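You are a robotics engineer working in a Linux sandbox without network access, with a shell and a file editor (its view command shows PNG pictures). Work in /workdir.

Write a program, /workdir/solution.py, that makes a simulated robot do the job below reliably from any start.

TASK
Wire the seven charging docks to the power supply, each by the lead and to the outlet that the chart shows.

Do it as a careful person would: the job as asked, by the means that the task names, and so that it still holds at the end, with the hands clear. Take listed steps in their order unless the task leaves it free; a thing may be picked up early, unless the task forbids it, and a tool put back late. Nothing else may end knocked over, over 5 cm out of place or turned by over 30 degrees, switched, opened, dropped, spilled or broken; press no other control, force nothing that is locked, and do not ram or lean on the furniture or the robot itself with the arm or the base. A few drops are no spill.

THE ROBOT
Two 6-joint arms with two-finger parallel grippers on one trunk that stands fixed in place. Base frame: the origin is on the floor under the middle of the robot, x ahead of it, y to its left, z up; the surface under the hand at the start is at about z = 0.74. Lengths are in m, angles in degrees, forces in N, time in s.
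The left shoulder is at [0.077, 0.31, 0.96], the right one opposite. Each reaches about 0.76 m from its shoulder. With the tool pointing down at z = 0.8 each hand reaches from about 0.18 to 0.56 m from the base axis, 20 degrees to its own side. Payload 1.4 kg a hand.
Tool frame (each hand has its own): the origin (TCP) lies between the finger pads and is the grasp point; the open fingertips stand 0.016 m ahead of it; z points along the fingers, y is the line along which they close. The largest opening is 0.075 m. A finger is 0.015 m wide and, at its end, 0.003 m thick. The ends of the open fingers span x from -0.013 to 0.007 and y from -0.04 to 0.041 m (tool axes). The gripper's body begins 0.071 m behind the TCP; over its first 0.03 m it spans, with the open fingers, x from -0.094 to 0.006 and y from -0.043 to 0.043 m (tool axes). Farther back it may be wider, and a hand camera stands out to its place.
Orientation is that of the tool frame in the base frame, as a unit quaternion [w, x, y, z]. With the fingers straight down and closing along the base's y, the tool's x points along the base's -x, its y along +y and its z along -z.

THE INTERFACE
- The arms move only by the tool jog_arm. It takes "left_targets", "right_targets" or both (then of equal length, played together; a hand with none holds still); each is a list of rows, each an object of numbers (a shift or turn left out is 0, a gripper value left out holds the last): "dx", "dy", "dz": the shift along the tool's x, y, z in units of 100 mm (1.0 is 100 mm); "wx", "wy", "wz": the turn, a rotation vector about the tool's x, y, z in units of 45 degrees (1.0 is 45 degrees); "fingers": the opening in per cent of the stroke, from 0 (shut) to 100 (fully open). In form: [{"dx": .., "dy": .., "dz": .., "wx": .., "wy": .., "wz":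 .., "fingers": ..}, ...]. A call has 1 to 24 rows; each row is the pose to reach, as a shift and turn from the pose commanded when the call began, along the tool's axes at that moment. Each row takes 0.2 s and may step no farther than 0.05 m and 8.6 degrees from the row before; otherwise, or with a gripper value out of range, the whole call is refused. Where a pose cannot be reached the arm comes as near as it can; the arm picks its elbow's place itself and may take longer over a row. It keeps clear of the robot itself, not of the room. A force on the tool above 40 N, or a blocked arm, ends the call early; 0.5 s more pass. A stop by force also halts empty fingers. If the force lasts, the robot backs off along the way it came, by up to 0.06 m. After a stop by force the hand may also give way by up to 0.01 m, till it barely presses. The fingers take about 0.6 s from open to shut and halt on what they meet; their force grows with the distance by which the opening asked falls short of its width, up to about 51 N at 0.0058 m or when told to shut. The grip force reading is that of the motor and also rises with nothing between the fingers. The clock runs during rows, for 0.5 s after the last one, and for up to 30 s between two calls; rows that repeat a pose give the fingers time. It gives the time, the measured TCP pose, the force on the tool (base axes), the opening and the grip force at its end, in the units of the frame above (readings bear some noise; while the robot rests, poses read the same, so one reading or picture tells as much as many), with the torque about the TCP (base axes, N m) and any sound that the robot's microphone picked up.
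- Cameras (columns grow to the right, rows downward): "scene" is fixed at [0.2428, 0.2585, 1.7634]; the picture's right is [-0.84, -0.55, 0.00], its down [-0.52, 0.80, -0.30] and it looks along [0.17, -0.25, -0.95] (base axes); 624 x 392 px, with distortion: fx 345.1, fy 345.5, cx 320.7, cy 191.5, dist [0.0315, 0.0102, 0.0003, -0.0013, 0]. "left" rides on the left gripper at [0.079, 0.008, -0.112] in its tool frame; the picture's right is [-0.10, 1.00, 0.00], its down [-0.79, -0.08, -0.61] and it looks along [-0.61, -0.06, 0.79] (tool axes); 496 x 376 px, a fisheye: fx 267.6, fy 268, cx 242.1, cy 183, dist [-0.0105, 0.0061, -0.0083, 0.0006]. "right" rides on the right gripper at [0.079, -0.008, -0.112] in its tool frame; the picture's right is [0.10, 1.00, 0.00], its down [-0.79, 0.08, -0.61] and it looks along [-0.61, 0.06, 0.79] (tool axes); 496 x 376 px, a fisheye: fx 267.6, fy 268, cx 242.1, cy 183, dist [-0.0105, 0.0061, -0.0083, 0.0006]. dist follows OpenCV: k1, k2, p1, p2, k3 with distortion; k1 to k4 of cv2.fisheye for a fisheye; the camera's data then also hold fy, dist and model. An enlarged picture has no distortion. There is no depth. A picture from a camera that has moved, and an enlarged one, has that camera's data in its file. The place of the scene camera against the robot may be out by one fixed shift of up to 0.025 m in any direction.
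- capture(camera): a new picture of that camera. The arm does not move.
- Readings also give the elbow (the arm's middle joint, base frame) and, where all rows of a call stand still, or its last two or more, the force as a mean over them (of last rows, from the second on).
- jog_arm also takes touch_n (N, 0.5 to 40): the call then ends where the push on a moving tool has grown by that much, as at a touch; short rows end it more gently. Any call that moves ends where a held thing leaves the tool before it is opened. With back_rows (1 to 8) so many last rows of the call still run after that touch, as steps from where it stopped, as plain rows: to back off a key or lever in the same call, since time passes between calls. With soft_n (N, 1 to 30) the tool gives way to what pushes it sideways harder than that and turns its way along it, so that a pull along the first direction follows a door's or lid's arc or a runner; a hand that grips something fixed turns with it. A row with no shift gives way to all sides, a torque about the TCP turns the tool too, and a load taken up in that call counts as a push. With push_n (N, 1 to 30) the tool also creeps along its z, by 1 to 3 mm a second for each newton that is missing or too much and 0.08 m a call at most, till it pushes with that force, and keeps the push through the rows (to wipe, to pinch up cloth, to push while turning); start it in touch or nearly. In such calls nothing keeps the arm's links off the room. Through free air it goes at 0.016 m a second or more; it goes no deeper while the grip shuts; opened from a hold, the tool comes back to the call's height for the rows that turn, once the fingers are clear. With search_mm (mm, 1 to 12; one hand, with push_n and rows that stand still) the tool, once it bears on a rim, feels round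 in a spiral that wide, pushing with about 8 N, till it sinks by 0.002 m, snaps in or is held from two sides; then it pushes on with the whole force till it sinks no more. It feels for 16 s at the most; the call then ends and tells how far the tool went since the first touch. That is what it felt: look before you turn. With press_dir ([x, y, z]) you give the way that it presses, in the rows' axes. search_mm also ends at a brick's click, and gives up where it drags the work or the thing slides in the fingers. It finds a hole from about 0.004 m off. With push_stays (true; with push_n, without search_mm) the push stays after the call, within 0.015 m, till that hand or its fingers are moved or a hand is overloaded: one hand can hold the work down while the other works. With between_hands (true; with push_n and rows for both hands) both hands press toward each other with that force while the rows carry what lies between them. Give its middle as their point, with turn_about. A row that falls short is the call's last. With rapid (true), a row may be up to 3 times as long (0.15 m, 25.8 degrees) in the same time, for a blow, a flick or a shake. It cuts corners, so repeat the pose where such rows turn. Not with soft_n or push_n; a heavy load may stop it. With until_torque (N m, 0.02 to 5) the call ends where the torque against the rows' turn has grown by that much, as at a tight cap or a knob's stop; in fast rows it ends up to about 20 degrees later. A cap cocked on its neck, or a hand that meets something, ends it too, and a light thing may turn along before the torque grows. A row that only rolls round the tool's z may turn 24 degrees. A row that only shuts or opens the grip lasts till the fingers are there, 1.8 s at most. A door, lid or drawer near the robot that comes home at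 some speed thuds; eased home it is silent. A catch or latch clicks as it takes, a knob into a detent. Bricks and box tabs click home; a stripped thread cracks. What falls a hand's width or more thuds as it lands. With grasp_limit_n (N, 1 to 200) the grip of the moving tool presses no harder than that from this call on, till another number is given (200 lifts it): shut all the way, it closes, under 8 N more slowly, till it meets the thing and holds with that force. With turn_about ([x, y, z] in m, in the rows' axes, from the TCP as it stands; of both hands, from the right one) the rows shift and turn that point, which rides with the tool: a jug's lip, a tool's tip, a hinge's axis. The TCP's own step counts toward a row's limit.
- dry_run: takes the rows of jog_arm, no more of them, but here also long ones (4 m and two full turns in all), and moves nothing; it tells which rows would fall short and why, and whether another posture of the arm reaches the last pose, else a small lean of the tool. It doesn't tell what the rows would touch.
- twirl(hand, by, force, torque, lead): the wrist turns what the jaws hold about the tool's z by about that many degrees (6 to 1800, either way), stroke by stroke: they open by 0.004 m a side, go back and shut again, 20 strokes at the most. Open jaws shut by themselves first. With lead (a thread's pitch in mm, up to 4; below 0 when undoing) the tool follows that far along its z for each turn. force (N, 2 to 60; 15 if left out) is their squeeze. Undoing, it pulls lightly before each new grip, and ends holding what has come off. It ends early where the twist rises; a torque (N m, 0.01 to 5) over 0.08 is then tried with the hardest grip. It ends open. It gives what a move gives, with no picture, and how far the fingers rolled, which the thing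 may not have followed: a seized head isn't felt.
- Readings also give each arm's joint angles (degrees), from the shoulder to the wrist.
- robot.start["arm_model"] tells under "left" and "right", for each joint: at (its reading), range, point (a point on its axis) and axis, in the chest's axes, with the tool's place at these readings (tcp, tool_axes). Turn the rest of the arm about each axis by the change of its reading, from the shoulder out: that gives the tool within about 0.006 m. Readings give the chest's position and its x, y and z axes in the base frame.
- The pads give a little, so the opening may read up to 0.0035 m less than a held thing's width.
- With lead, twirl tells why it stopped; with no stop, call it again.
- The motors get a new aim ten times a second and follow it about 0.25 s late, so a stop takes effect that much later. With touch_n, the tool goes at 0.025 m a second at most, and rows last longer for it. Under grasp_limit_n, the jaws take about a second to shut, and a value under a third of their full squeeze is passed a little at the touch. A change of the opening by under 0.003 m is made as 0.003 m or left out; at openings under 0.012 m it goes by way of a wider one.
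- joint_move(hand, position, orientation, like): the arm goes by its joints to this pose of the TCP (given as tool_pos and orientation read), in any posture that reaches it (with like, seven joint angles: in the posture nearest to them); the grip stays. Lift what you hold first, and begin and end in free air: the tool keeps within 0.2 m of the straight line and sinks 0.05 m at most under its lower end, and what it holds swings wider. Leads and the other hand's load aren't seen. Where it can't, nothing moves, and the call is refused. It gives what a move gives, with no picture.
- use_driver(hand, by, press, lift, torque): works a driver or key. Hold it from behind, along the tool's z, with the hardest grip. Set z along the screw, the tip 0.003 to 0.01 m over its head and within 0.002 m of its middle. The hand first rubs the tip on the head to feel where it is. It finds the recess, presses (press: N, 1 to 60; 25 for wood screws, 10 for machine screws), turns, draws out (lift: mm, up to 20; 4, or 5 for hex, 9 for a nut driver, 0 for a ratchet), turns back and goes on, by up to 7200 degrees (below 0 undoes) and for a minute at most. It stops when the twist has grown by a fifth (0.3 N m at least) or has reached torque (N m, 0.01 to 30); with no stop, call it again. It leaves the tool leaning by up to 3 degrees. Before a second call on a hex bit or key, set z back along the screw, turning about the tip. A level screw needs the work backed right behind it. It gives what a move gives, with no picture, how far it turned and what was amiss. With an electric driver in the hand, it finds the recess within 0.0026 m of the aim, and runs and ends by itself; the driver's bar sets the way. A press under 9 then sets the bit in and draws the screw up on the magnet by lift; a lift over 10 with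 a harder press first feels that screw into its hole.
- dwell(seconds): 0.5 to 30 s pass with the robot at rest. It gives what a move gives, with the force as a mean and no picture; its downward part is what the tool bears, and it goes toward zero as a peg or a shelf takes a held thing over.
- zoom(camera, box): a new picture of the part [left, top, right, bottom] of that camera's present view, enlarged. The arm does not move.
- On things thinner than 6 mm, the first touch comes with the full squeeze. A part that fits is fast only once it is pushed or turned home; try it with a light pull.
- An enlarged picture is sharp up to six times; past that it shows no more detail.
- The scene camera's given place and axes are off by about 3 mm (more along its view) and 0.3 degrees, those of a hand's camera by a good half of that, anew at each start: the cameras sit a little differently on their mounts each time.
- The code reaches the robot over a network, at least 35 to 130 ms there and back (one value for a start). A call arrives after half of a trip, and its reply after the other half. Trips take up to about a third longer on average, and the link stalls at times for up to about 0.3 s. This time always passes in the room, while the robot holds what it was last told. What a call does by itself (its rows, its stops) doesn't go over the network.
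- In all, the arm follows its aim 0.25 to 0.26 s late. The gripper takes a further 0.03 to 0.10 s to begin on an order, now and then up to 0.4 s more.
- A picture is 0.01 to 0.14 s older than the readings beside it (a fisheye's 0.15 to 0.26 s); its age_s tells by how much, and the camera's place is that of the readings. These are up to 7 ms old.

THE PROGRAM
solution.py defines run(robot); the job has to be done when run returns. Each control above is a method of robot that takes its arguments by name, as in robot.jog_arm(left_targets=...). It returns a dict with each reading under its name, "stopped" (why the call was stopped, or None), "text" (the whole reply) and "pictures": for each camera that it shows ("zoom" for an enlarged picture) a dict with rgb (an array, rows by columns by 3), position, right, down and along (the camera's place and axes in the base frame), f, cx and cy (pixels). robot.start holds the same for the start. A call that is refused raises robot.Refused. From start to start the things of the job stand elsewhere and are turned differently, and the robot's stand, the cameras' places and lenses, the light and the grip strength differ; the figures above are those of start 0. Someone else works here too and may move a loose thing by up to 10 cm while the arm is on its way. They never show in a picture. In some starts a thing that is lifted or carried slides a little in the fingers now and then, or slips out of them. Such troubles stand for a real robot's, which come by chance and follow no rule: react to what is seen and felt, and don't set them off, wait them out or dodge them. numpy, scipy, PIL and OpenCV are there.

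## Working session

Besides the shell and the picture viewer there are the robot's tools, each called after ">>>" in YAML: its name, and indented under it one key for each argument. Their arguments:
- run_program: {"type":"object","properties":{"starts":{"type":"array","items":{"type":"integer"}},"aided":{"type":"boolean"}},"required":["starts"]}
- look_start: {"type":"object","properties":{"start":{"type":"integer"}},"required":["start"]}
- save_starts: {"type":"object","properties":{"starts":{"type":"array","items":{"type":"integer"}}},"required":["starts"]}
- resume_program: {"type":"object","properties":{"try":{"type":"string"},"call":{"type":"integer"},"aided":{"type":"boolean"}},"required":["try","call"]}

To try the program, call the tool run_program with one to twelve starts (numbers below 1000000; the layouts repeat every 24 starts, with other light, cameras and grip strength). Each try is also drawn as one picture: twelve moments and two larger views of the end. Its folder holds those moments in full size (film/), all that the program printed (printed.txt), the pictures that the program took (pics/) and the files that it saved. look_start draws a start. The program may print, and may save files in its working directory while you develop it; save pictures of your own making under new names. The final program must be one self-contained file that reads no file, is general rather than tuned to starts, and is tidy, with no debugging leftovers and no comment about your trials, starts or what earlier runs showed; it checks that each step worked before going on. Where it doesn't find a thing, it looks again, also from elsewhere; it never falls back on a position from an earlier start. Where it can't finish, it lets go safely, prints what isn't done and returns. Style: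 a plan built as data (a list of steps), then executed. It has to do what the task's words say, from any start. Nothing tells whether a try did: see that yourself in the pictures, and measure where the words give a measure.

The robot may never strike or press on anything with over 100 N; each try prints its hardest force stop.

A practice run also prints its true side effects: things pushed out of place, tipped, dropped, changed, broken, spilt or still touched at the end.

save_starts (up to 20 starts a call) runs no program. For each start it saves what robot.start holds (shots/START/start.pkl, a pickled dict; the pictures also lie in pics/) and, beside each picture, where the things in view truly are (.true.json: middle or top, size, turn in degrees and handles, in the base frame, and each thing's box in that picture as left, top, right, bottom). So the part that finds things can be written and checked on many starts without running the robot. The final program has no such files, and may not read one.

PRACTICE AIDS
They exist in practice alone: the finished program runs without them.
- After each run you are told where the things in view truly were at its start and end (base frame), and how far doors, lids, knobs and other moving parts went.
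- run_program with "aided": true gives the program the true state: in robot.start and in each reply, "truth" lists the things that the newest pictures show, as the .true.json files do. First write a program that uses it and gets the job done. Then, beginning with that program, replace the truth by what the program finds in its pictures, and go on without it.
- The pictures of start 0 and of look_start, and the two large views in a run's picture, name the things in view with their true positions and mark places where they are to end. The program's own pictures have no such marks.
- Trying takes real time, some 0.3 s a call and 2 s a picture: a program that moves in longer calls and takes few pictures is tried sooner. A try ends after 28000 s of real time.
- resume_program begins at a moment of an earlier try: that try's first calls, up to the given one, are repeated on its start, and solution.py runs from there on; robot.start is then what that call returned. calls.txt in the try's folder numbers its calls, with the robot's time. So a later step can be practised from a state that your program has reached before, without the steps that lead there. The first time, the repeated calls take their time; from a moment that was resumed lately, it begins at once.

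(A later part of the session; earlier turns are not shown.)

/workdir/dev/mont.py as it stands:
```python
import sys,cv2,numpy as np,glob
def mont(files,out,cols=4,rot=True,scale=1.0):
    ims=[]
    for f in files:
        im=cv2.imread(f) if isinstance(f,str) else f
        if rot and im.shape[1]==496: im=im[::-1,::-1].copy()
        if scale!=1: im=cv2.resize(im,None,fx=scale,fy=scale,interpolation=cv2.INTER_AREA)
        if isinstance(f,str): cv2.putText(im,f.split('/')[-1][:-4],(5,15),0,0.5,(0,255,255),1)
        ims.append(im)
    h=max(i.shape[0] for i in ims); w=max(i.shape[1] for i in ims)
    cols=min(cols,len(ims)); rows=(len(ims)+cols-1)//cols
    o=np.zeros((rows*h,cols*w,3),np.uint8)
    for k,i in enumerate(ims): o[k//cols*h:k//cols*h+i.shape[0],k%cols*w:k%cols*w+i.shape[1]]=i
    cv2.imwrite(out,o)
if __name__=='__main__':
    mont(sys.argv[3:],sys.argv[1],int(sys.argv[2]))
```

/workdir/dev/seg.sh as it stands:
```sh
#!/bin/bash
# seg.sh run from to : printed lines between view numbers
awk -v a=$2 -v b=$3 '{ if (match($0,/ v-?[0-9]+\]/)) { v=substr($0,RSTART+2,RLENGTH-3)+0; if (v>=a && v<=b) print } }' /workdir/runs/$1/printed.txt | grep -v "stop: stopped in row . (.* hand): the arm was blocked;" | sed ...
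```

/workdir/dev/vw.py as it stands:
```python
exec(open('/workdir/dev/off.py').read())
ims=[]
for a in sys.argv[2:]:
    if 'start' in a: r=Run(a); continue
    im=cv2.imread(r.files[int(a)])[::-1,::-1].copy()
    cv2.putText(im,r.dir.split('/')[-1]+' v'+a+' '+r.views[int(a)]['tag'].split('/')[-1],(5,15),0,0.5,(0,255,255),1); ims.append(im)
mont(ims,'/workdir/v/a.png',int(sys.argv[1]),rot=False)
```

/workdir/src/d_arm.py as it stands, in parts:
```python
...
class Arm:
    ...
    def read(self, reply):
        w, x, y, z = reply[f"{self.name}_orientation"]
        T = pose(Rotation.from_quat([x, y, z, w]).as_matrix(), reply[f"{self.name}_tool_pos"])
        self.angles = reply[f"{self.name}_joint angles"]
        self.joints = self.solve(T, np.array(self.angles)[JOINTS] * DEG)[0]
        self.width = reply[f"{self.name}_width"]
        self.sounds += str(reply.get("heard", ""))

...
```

View /workdir/v/b.png

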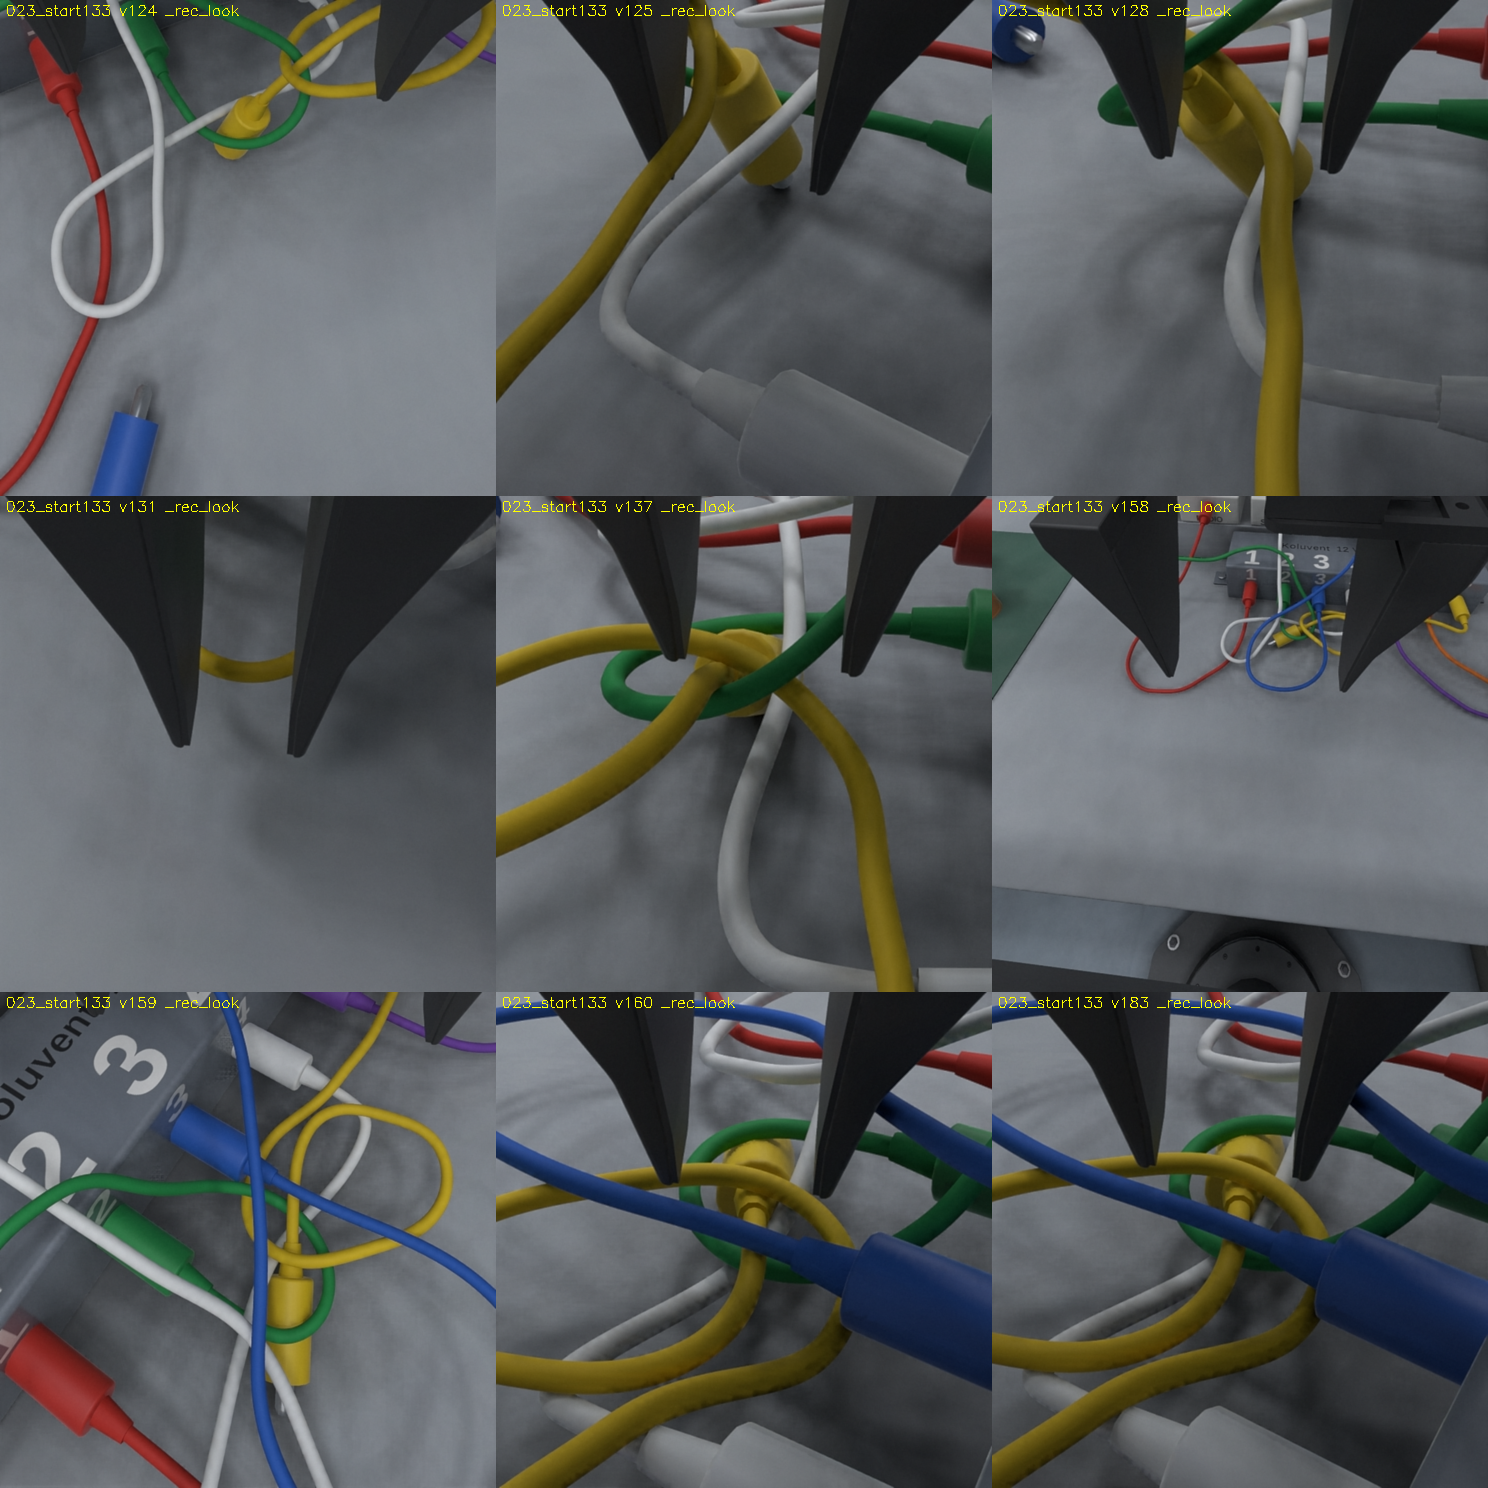

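View /workdir/v/a.png

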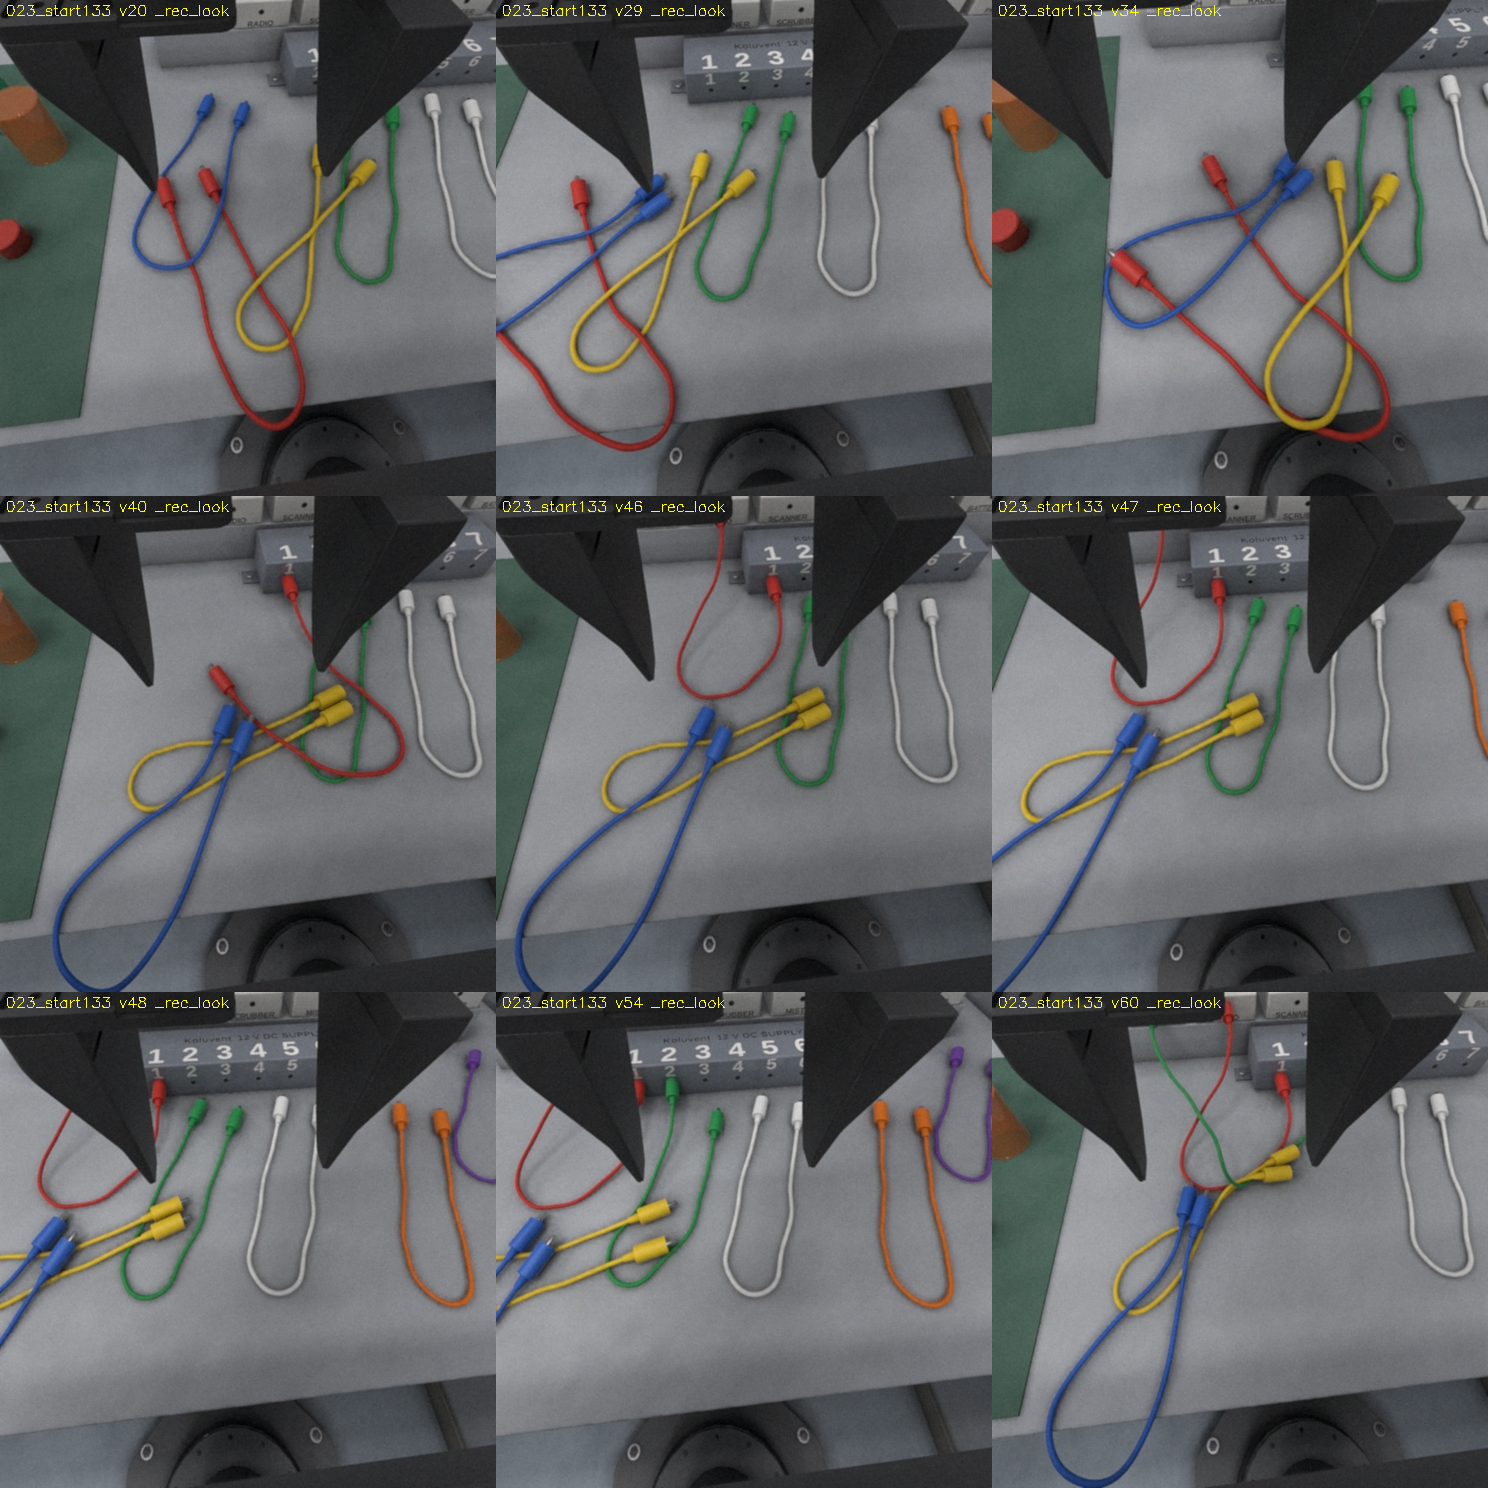

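```bash
cd /workdir; dev/seg.sh 023_start139 122 150 150 | grep -v "push\|stop:\|near\|poke\|socket" | head -90; python3 dev/vw.py 3 023_start139 60 69 82 123 124 129 130 135 142
```

```text
[c615 v122] held (9.1 0.0 -11.4 h-0.0 p1.0) 0.86 heel [-6.39 -0.05 -5.33] expected [-7.1 -0.16 -5.06] w 0.0134
[c628 v122] ===== connect ('outlet 3',)
[c630 v123] survey right 94 blue(-125.2 80.8 -19.0 h-77.3 p0.9) blue(-110.6 97.8 -18.4 h-32.9 p-4.5)
[c632 v124] crossing 0
[c632 v124] crossing 0
[c632 v124] choice insert left 0.06 (-123.3 77.4 -20.0 h-77.0 p-2.4) 2 place (-123.3 77.4 -20.0 h-77.0 p-2.4) hold (9.2 0.0 -12.0 h0.0 p-6.0)
[c637 v125] hover (-123.0 74.4 -17.8 h-76.8 p0.3) 0.78 (-123.6 79.2 -15.2 h-77.6 p-1.4) 0.76 (-124.5 86.5 -11.1 h-78.7 p-4.2) 0.63 (-123.2 76.0 -17.0 
[c643 v125] down 1.2 [ 0.33 -0.34 1.22]
[c644 v125] grip 0.0137
[c646 v126] held (4.5 0.0 -12.3 h0.7 p-4.7) 0.85 heel [-1.37 -0. -4.69] expected [-4.27 0. -4.15] w 0.0134
[c646 v126] fit True draped False
[c647 v126] haul (-132.5 122.4 82.8 h-77.0 p6.3) strain 0.1 0.0134
[c648 v126] haul (-88.6 80.0 82.7 h-39.1 p5.3) strain 0.2 0.0134
[c649 v126] haul (-50.7 39.9 82.4 h-0.8 p4.5) strain 0.4 0.0134
[c650 v126] haul (-50.1 39.4 42.0 h-0.6 p4.7) strain 0.2 0.0134
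[c651 v126] haul (-48.8 40.0 3.7 h-0.7 p4.8) strain 0.2 0.0134
[c654 v128] held (3.8 0.2 -11.9 h0.1 p-4.6) 0.74 heel [-0.6 -0.2 -5.06] expected [-1.37 -0.01 -4.69] w 0.0134
[c667 v128] ===== connect ('scrubber dock',)
[c671 v129] survey right 98 blue(-20.1 56.2 -19.3 h19.1 p-11.9)
[c673 v130] crossing 0
[c673 v130] choice tug right 0.31 (-17.7 57.1 -20.3 h18.8 p-18.6) 1 place (-100.5 77.0 -22.7 h-41.2 p0.0) hold (5.7 0.0 -9.4 h0.0 p27.0)
[c673 v130] tug blue (-140.0 80.0 -17.5 h-30.0 p0.0)
[c676 v131] cable -6.0 0.77
[c679 v131] down 3.6 [-0.8 0.56 3.45]
[c680 v131] grip 0.0029
[c680 v131] TROUBLE the fingers do not have the blue cable alone
[c684 v131] ===== connect ('scrubber dock',)
[c686 v132] survey right 77 blue(-16.9 59.4 -19.4 h18.8 p-14.9)
[c688 v133] crossing 0
[c688 v133] choice tug right 0.41 (-18.1 56.7 -19.6 h17.7 p-13.1) 1 place (-134.7 108.7 -22.7 h-30.0 p0.0) hold (5.7 0.0 -9.4 h0.0 p27.0)
[c688 v133] tug blue (-140.0 80.0 -17.5 h-30.0 p0.0)
[c691 v134] cable -5.5 0.68
[c694 v134] down 4.0 [-0.87 0.02 3.78]
[c695 v134] grip 0.0017
[c696 v134] haul (-142.8 111.4 -12.5 h-32.2 p-24.6) strain 3.2 0.0017
[c697 v134] haul (-148.4 92.1 4.4 h-29.5 p-24.5) strain 3.0 0.0017
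[c698 v134] haul (-151.5 107.1 -14.1 h-31.2 p-19.5) strain 8.2 0.0017
[c699 v134] TROUBLE the blue lead is snagged
[c704 v134] ===== connect ('scrubber dock',)
[c706 v135] survey right 89 blue(-14.6 63.6 -18.0 h50.4 p-0.6)
[c708 v136] crossing 0
[c708 v136] choice tug right 0.48 (-14.6 63.6 -18.0 h50.4 p-0.6) 0 place (-64.1 58.8 -22.7 h-19.6 p0.0) hold (5.7 0.0 -9.4 h0.0 p27.0)
[c708 v136] tug blue (-155.0 10.0 -17.5 h-30.0 p0.0)
[c711 v137] cable -5.0 0.9
[c718 v137] down 9.1 [-0.45 -0.24 8.18]
[c719 v137] grip 0.0019
[c719 v137] TROUBLE the fingers do not have the blue cable alone
[c723 v137] ===== connect ('scrubber dock',)
[c725 v138] survey right 72 blue(-13.5 69.1 -17.6 h55.5 p-1.4)
[c727 v139] crossing 0
[c727 v139] choice tug right 0.57 (-18.3 66.8 -20.3 h36.3 p-5.0) 1 place (-107.1 95.9 -22.7 h-63.4 p0.0) hold (5.7 0.0 -9.4 h0.0 p27.0)
[c727 v139] tug blue (-125.0 110.0 -17.5 h-60.0 p0.0)
[c730 v140] cable -0.5 0.6
[c733 v140] down 6.4 [4.38 3.87 5.79]
[c734 v140] grip 0.0024
[c735 v140] haul (-105.4 128.3 -7.9 h-63.4 p-26.4) strain 0.8 0.0024
[c736 v140] haul (-106.4 160.5 -10.3 h-60.5 p-22.8) strain 6.8 0.0014
[c737 v140] TROUBLE the blue lead is snagged
[c742 v140] ===== connect ('scrubber dock',)
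[c744 v141] survey right 95 blue(-41.5 72.0 -17.3 h122.5 p-0.9)
[c746 v142] crossing 0
[c746 v142] choice tug right 0.66 (-31.1 48.7 -17.2 h41.7 p-4.5) 1 place (-94.5 48.3 -22.7 h-30.3 p0.0) hold (5.7 0.0 -9.4 h0.0 p27.0)
[c746 v142] tug blue (-140.0 80.0 -17.5 h-30.0 p0.0)
[c749 v143] cable 9.0 0.1
[c749 v143] TROUBLE the blue cable is no longer where it was
[c753 v143] ===== check_all ()
[c763 v147] shortfalls {'battery dock': [0.4, -0.1], 'mister dock': [0.1, 0.2], 'outlet 1': [-0.1, -0.1], 'outlet 2': [-0.0, -0.4], 'outlet 3': [1.3, 
[c763 v147] ===== reseat ('outlet 3', np.float64(0.0009038639610722127))
[c771 v149] hover (-13.0 40.8 0.6 h-0.1 p0.0) 0.96 (-16.2 40.9 2.9 h-0.3 p-2.3) 0.96 (-18.3 40.7 10.7 h-1.0 p0.8) 0.24
[c774 v149] down 3.2 [ 1.17 -0.17 0.03]
[c775 v149] grip 0.0134
[c787 v149] ===== connect ('scanner dock',)
[c791 v150] survey right 90 white(-0.2 208.9 -18.0 h17.3 p-2.5)
```

View /workdir/v/a.png

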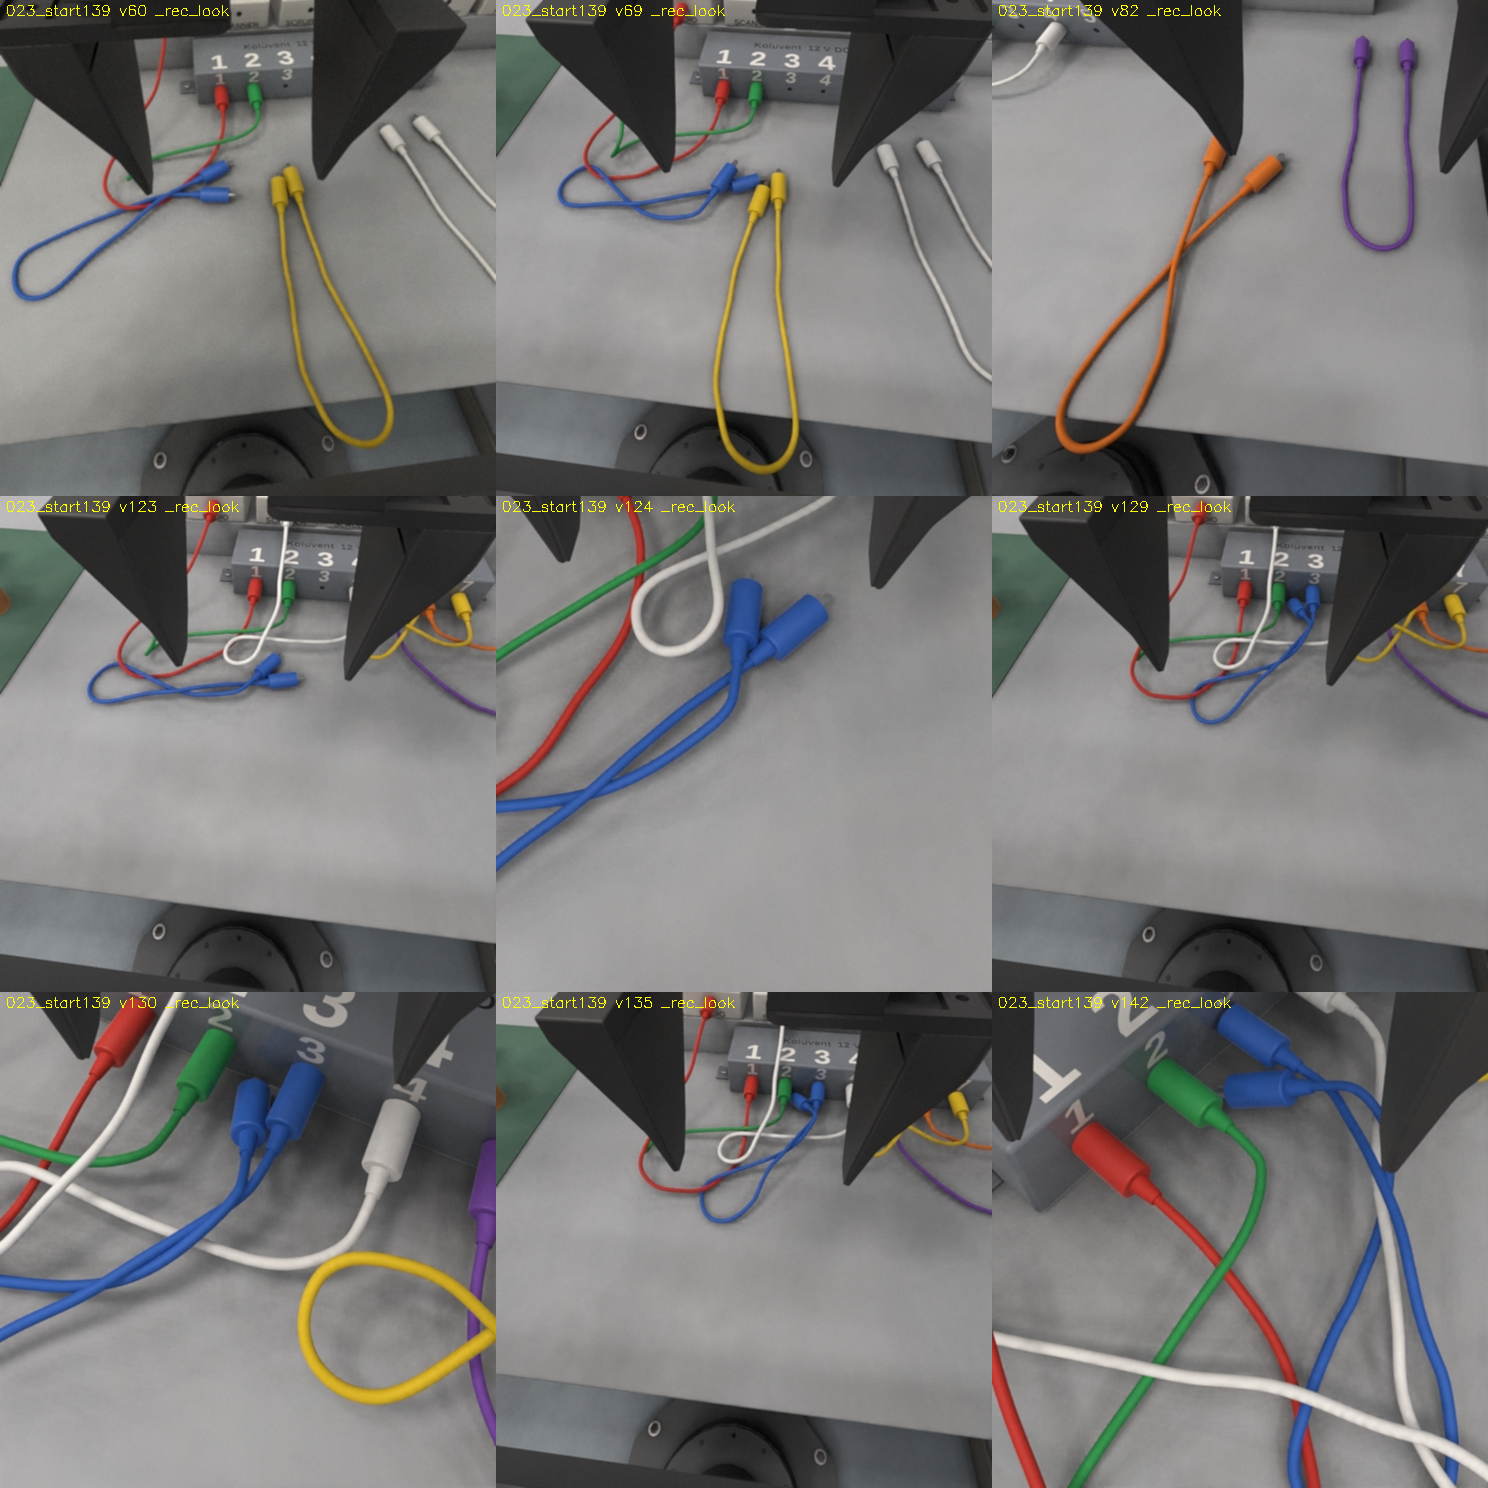

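```bash
cd /workdir; for r in 018 019 020 021 022 023; do dev/sum.sh $r; done > /tmp/all.txt; python3 - <<'EOF'
import re,collections
txt=open('/tmp/all.txt').read()
runs=re.split(r'## ',txt)[1:]
pairs={'o1':'radio','o2':'torch','o3':'scrubber','o4':'scanner','o5':'battery','o6':'pager','o7':'mister'}
st=collections.defaultdict(list)
for r in runs:
    name=r.split()[0]
    body=r.split('check_all')[0]
    body=re.sub(r'\[v\d+ [^\]]*\]','!',body)
    toks=re.findall(r' (\w+)@\d+(\S*)',body)
    d=collections.defaultdict(str)
    for k,v in toks: d[k]+=v
    for o,k in pairs.items():
        st[o,'DRAW' in d[o]].append((name[1:3]+'/'+name[9:],d[o],d[k]))
for key in sorted(st):
    L=st[key]
    clean=sum(b.replace('~','').replace('.','')=='' for n,a,b in L)
    print(key,len(L),'second clean',clean,'first trouble',sum('!' in a for n,a,b in L),'second trouble',sum('!' in b for n,a,b in L))
    if key[1]: print('    ',[(n,a,b) for n,a,b in L])
    else: print('    ',[(n,b) for n,a,b in L if '!' in b])
EOF
```

```text
('o1', False) 52 second clean 49 first trouble 1 second trouble 3
     [('18/25', '!+put.'), ('19/39', '..!.'), ('22/92', '!~.')]
('o1', True) 2 second clean 2 first trouble 0 second trouble 0
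     [('22/61', '+DRAW~.', '~.'), ('23/133', '+DRAW.', '~.')]
('o2', False) 54 second clean 40 first trouble 1 second trouble 1
     [('22/92', '+put.....!.')]
('o3', False) 43 second clean 18 first trouble 3 second trouble 7
     [('20/63', '!.'), ('21/49', '!.'), ('21/51', '.....!.'), ('21/56', '+tug!+tug!+tug!+tug!+tug!'), ('21/58', '!!!!!'), ('22/70', '!.'), ('23/139', '+tug!+tug!+tug!+tug!+tug!')]
('o3', True) 11 second clean 3 first trouble 2 second trouble 3
     [('18/29', '+put+DRAW.', '.'), ('19/39', '+DRAW.', '.'), ('19/41', '+DRAW.', '.'), ('19/43', '+DRAW.', '+tug!.'), ('19/44', '+DRAW.', '+put.'), ('19/47', '+DRAW.', '+tug!.'), ('20/65', '+DRAW.', '+put+put.'), ('20/67', '!+DRAW.', '+tug.'), ('21/55', '+put+DRAW+put+tug.', '+tug.'), ('21/91', '+DRAW.', '!+put.'), ('23/127', '!+DRAW.', '+tug.')]
('o4', False) 54 second clean 45 first trouble 2 second trouble 5
     [('18/25', '!!!!+tug!'), ('18/29', '+tug!+tug!+tug!+tug!!'), ('18/32', '+tug!+tug!.....!.'), ('18/34', '+tug!.'), ('19/47', '~.!~...!~.')]
('o5', False) 39 second clean 33 first trouble 1 second trouble 3
     [('18/27', '+tug!+tug.'), ('19/36', '.!+put.'), ('21/58', '!!!!!')]
('o5', True) 15 second clean 12 first trouble 0 second trouble 1
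     [('18/34', '+DRAW.', '+tug!.'), ('19/39', '+DRAW.', '.'), ('19/43', '+DRAW.', '+put.'), ('19/44', '+DRAW.', '.'), ('19/47', '+DRAW.', '.'), ('20/63', '+DRAW.', '.'), ('20/67', '+DRAW.', '.'), ('20/68', '+DRAW.', '.'), ('20/71', '+DRAW.', '+put.'), ('21/91', '+DRAW.', '.'), ('22/61', '+DRAW.', '.'), ('22/87', '+DRAW.', '.'), ('23/130', '+DRAW.', '.'), ('23/133', '+DRAW.', '.'), ('23/139', '+DRAW.', '.')]
('o6', False) 54 second clean 52 first trouble 0 second trouble 1
     [('21/58', '+put!!!!!')]
('o7', False) 49 second clean 39 first trouble 2 second trouble 3
     [('21/58', '!!!!!'), ('23/127', '+put!+tug!+tug+put+put.'), ('23/133', '!!+tug!+tug!!')]
('o7', True) 5 second clean 3 first trouble 1 second trouble 1
     [('18/25', '+DRAW.', '+put~.'), ('18/32', '+DRAW.', '.'), ('19/39', '+DRAW.', '.'), ('22/61', '+DRAW+put.', '.!'), ('23/134', '+tug!+tug+DRAW+put+tug!+tug.', '.')]
```

```bash
cd /workdir; args=""; for r in 019_start43 019_start47 019_start44 020_start65 020_start67 021_start55 021_start91 023_start127 019_start39; do l=$(grep -A3 "connect ('scrubber" runs/$r/printed.txt | grep -m1 "survey.*blue"); echo $r $l; grep -A6 "connect ('scrubber" runs/$r/printed.txt | grep -m1 choice; v=$(echo $l | sed 's/.* v\([0-9]*\)\].*/\1/'); args="$args $r $v"; done; python3 dev/vw.py 3 $args
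```

```text
019_start43 [c575 v103] survey right -30 blue(-14.7 44.4 -17.2 h-19.9 p1.5)
[c577 v104] choice tug right 0.80 (-14.7 44.4 -17.2 h-19.9 p1.5) 0 place (-57.7 88.1 -22.7 h-47.9 p0.0) hold (7.3 0.0 -9.9 h0.0 p10.0)
019_start47 [c704 v130] survey right -30 blue(-129.5 -51.7 -17.9 h-76.2 p1.9)
[c706 v131] choice tug left 0.28 (-128.8 -53.0 -17.8 h-76.0 p-0.8) 1 place (-137.5 0.4 -22.7 h-88.5 p0.0) hold (5.7 0.0 -9.4 h0.0 p27.0)
019_start44 [c581 v103] survey right -30 blue(-140.4 -31.9 -19.3 h-100.3 p-3.5)
[c583 v104] choice move left 0.29 (-133.5 -28.5 -19.9 h-98.6 p1.7) 1 place (-133.5 -28.5 -19.9 h-98.6 p1.7) hold (12.0 0.0 -14.5 h0.0 p0.0)
020_start65 [c650 v123] survey right -30 blue(-144.8 -12.7 -19.7 h-28.3 p-4.1)
[c652 v124] choice insert right 0.02 (-143.0 -13.8 -19.6 h-24.4 p-8.2) 1 place (-143.0 -13.8 -19.6 h-24.4 p-8.2) hold (11.0 0.0 -11.0 h0.0 p0.0)
020_start67 [c655 v123] survey right 0 blue(-75.8 169.6 -18.3 h50.7 p-5.4)
[c657 v124] choice tug left 0.28 (-74.0 172.8 -17.4 h52.8 p-6.5) 1 place (-107.3 129.8 -22.7 h51.1 p0.0) hold (5.7 0.0 -9.4 h0.0 p27.0)
021_start55 [c850 v160] survey right 38 blue(-105.0 -62.5 -17.9 h-42.4 p-0.0)
[c852 v161] choice tug right 0.27 (-103.8 -62.0 -18.2 h-42.4 p-0.4) 1 place (-137.8 -33.3 -22.7 h-37.2 p0.0) hold (5.7 0.0 -9.4 h0.0 p27.0)
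021_start91 [c821 v151] survey right -30 blue(-65.8 80.5 -17.4 h-83.0 p3.2)
[c823 v152] choice insert right 0.36 (-79.4 75.5 -19.3 h-52.3 p-0.3) 1 place (-79.4 75.5 -19.3 h-52.3 p-0.3) hold (14.0 0.0 -14.5 h0.0 p0.0)
023_start127 [c806 v152] survey right -30 blue(-139.9 -31.2 -17.6 h-161.4 p-1.0)
[c808 v153] choice tug right 0.27 (-120.6 -25.6 -18.5 h32.1 p-2.8) 1 place (-157.2 -50.7 -22.7 h35.6 p0.0) hold (5.7 0.0 -9.4 h0.0 p27.0)
019_start39 [c660 v117] survey right -30 blue(-150.7 -35.1 -19.8 h-27.3 p-5.5)
[c662 v118] choice insert right 0.02 (-149.3 -38.6 -19.6 h-29.5 p-2.0) 1 place (-149.3 -38.6 -19.6 h-29.5 p-2.0) hold (12.2 0.0 -12.3 h0.0 p-6.0)
```

View /workdir/v/a.png

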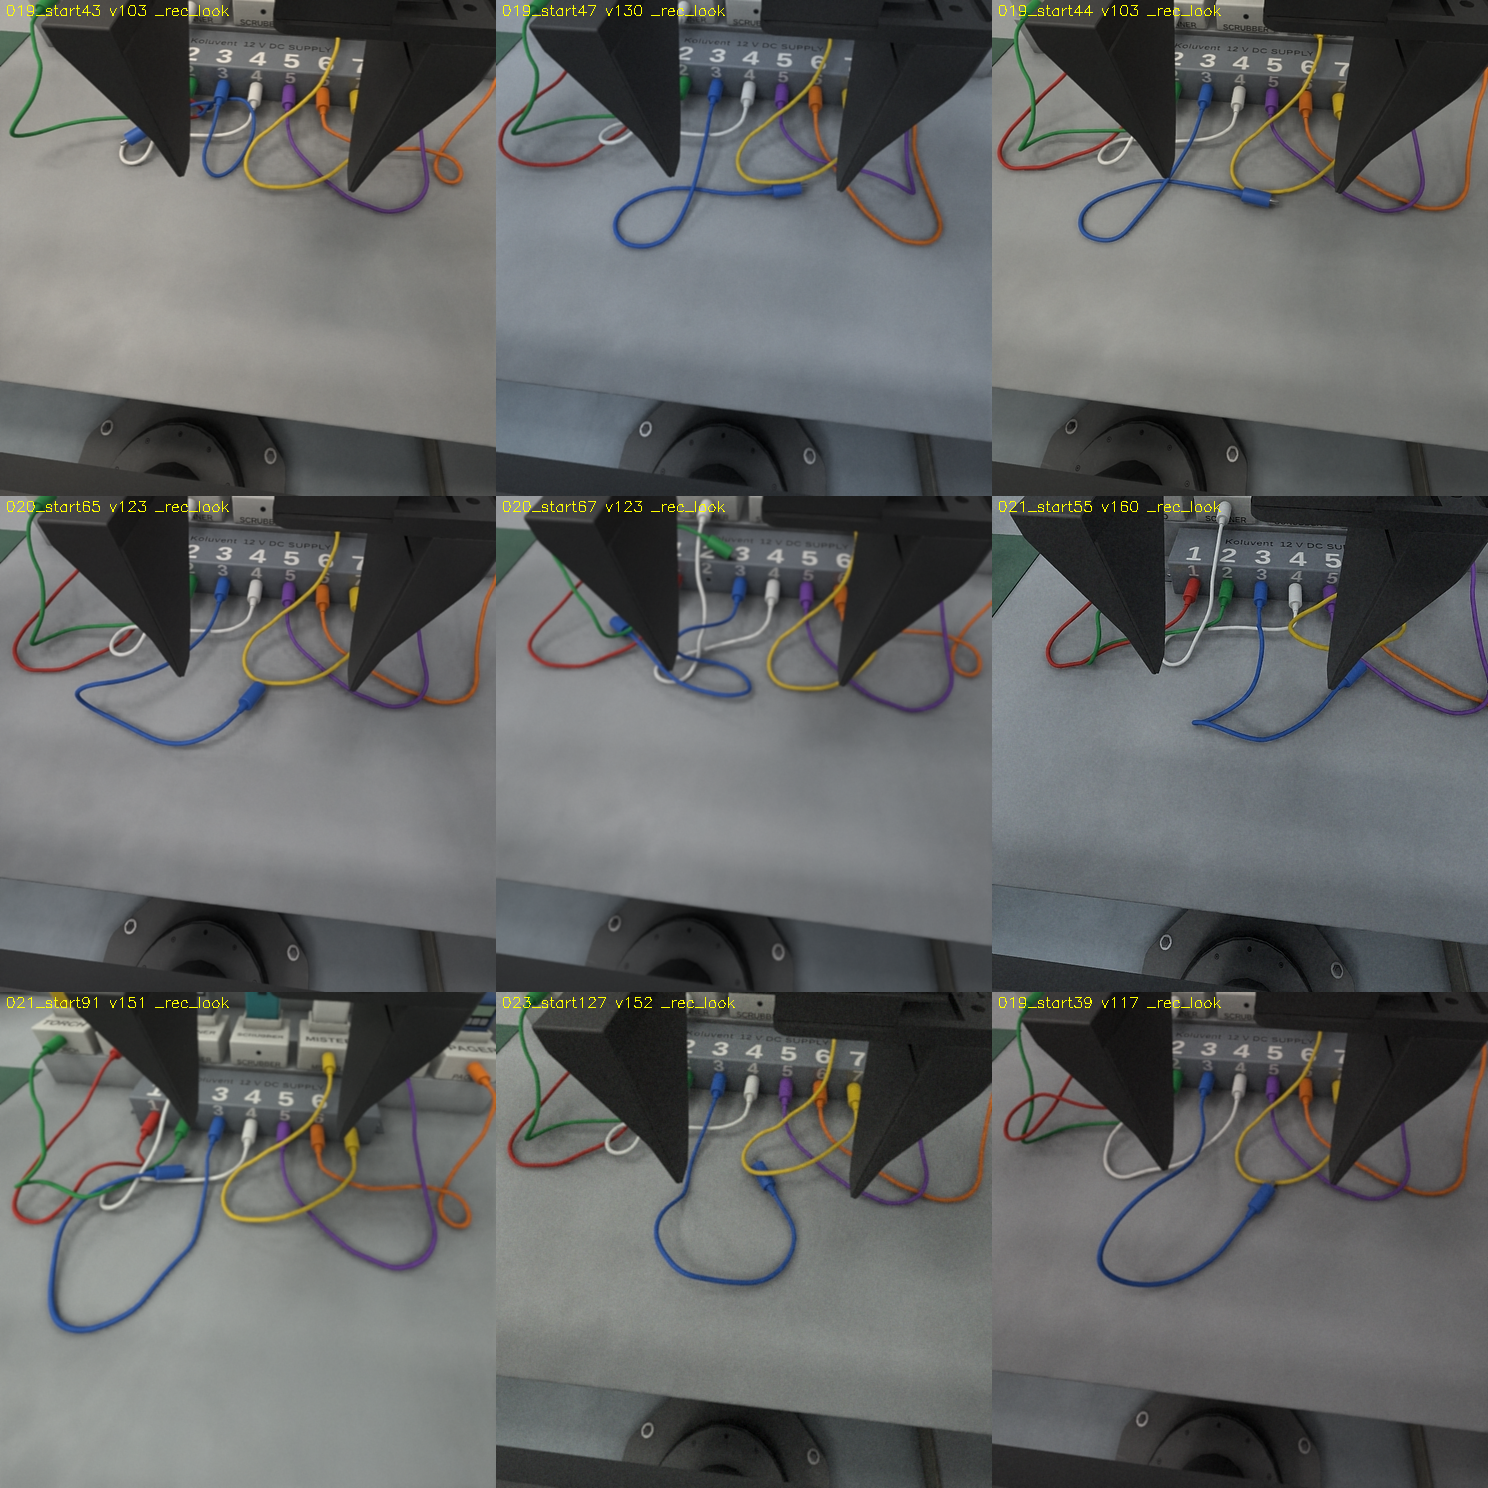

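```bash
cd /workdir; cat dev/t56.py dev/off.py; grep -l "slipped" runs/0[12]*/printed.txt; grep -c "snagged" runs/02*/printed.txt | grep -v ":0"; ls runs/023_start139; grep shortfalls runs/023_start139/printed.txt
```

```text
import glob,re,sys,numpy as np,collections
rows=[]
for f in sum((sorted(glob.glob('runs/%s*/printed.txt'%r)) for r in sys.argv[1:]),[]):
    cur=None;P=collections.defaultdict(list);done=False
    for l in open(f):
        t=l.split('] ',1)[-1].strip()
        if t.startswith('====='):
            m=re.search(r"connect \('(.*)',",t); cur=m.group(1) if m else None
        if t.startswith('poke') and cur: P[cur]=[]
        if t.startswith('push') and cur:
            F=eval(t[t.index('('):t.index(')')+1]); o=[float(x) for x in t[t.index('[')+1:t.index(']')].split()]
            P[cur].append((max(F),o,'snap' in t))
        if t.startswith('shortfalls'):
            d=eval(t[t.index('{'):t.index('}')+1])
            if len(d)>=12 and not done:
                done=True
                for k,x in d.items():
                    if x and P[k]: rows.append((np.mean(x),f.split('/')[1],k,P[k]))
rows.sort(key=lambda r:-r[0])
for s,f,k,p in rows[:16]: print('%.2f'%s,f,k,' '.join('%d:(%.1f %.1f %.1f)%s'%(F,*o,'S'*sn) for F,o,sn in p))
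by=collections.defaultdict(list)
for s,f,k,p in rows: by[p[-1][0],k[:3]=='out'].append(s)
for k in sorted(by): a=np.array(by[k]); print(k,len(a),'mean %.2f max %.2f n>0.7: %d'%(a.mean(),a.max(),(a>0.7).sum()))
"""offline helpers: load the src modules and recorded views"""
import glob,pickle,sys,os
import numpy as np,cv2
np.set_printoptions(suppress=True,precision=2,linewidth=190)
for f in sorted(glob.glob('/workdir/src/[a-z]_*.py')): exec(compile(open(f).read(),f,'exec'))
sys.path.insert(0,'/workdir/dev')
from mont import mont
SC=np.r_[[1000]*3,[57.3]*3]
class Run:
    def __init__(s,name):
        s.dir=(glob.glob(f'/workdir/runs/{name}')+glob.glob(f'/workdir/runs/{name}_*'))[0]
        s.log=pickle.load(open(s.dir+'/log.pkl','rb'))
        s.files=sorted(glob.glob(s.dir+'/pics/*zoom.png'),key=lambda f:int(os.path.basename(f).split('_')[0]))
        s.views=s.log['views']; s.calls=s.log['calls']
        z=np.cumsum([c[0]=='zoom' for c in s.calls]); s.files=[s.files[z[d['n']-1]-1] for d in s.views]
    def view(s,k,placed=False):
        d=s.views[k]
        v=View(dict(rgb=cv2.imread(s.files[k])[:,:,::-1],f=d['focal'],cx=d['centre'][0],cy=d['centre'][1]),d['camera' if placed else 'camera0'].copy())
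        v.tool=d['tool']; return v
def draw(v,plugs=(),pts=(),up=1):
    im=np.ascontiguousarray(v.rgb[:,:,::-1]).astype(np.uint8)
    for p in plugs:
        o,_=outline(v,p)
        for x,y in v.project(apply(p,o)): cv2.circle(im,(int(x*16),int(y*16)),12,(255,0,255),-1,cv2.LINE_AA,4)
        x,y=v.project(apply(p,TIP)); cv2.circle(im,(int(x*16),int(y*16)),30,(0,255,255),1,cv2.LINE_AA,4)
    for x,y in pts: cv2.circle(im,(int(x*16),int(y*16)),20,(0,0,255),-1,cv2.LINE_AA,4)
    return im
import json
def station_origin(start):
    t=json.load(open(glob.glob(f'/workdir/shots/{start%24}/pics/*scene*.true.json')[0]))['things']
    return t
def truth_of(r,k,y0):
    rep=r.calls[r.views[k]['n']-1][2]; T=rep.get('truth',[]); T=T.get('things',[]) if isinstance(T,dict) else T
    return [(t['name'].split()[0],np.array(t['centre'])-[0.4955,y0,0.7645],t.get('yaw'),t.get('tilt')) for t in T if t['name'].endswith(' plug')]
runs/014_start13/printed.txt
runs/015_start22/printed.txt
runs/021_start55/printed.txt:1
runs/021_start56/printed.txt:3
runs/023_start139/printed.txt:3
calls.txt
film
film.png
log.pkl
pics
printed.txt
solution.py
[c763 v147] shortfalls {'battery dock': [0.4, -0.1], 'mister dock': [0.1, 0.2], 'outlet 1': [-0.1, -0.1], 'outlet 2': [-0.0, -0.4], 'outlet 3': [1.3, 0.5], 'outlet 4': [0.8, 0.3], 'outlet 5': [-0.2, -0.2], 'outlet 6': [-1.3, 0.0], 'outlet 7': [-0.5, -0.1], 'pager dock': [-0.1], 'radio dock': [0.1, -0.0], 'torch dock': [0.1]} {'scanner dock', 'scrubber dock'}
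[c916 v174] shortfalls {'battery dock': [0.2, 0.0], 'mister dock': [0.3, 0.2], 'outlet 1': [0.2, 0.1], 'outlet 2': [-0.4, -0.3], 'outlet 3': [-0.2, -0.1], 'outlet 4': [0.9, 1.2], 'outlet 5': [-0.2, 0.3], 'outlet 6': [-0.9, 0.0], 'outlet 7': [-0.2, -0.1], 'pager dock': [-0.1], 'scanner dock': [0.0, -0.0], 'torch dock': [0.4]} {'radio dock', 'scrubber dock'}
[c1056 v202] shortfalls {'battery dock': [0.2, 0.0], 'mister dock': [0.3, 0.2], 'outlet 1': [-0.1, -0.1], 'outlet 3': [-0.1, -0.1], 'outlet 4': [1.0, 1.2], 'outlet 5': [-0.2, 0.2], 'outlet 6': [-1.0, 0.1], 'outlet 7': [-0.3, -0.1], 'pager dock': [-0.1], 'scanner dock': [0.1, -0.1], 'torch dock': [0.2]} {'radio dock', 'outlet 2', 'scrubber dock'}
[c1259 v237] shortfalls {'outlet 1': [0.3], 'radio dock': [], 'scanner dock': [-0.9], 'torch dock': [0.2]} {'radio dock'}
[c1372 v261] shortfalls {'battery dock': [0.1, -0.1], 'mister dock': [0.3, 0.2], 'outlet 1': [0.2, 0.7], 'outlet 2': [0.7, 1.8], 'outlet 3': [-0.3, -0.5], 'outlet 4': [1.0, 1.7], 'outlet 5': [-0.2, 0.6], 'outlet 6': [-0.6, 0.0], 'outlet 7': [-0.2, -0.1], 'pager dock': [-0.1], 'radio dock': [-1.2, -0.4], 'scanner dock': [-1.2, -0.4], 'scrubber dock': [-0.3, 0.4], 'torch dock': [0.6]} set()
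```

```bash
cd /workdir; python3 dev/vw.py 2 023_start139 258 259 023_start129 132 133
```

```text
(no output)
```

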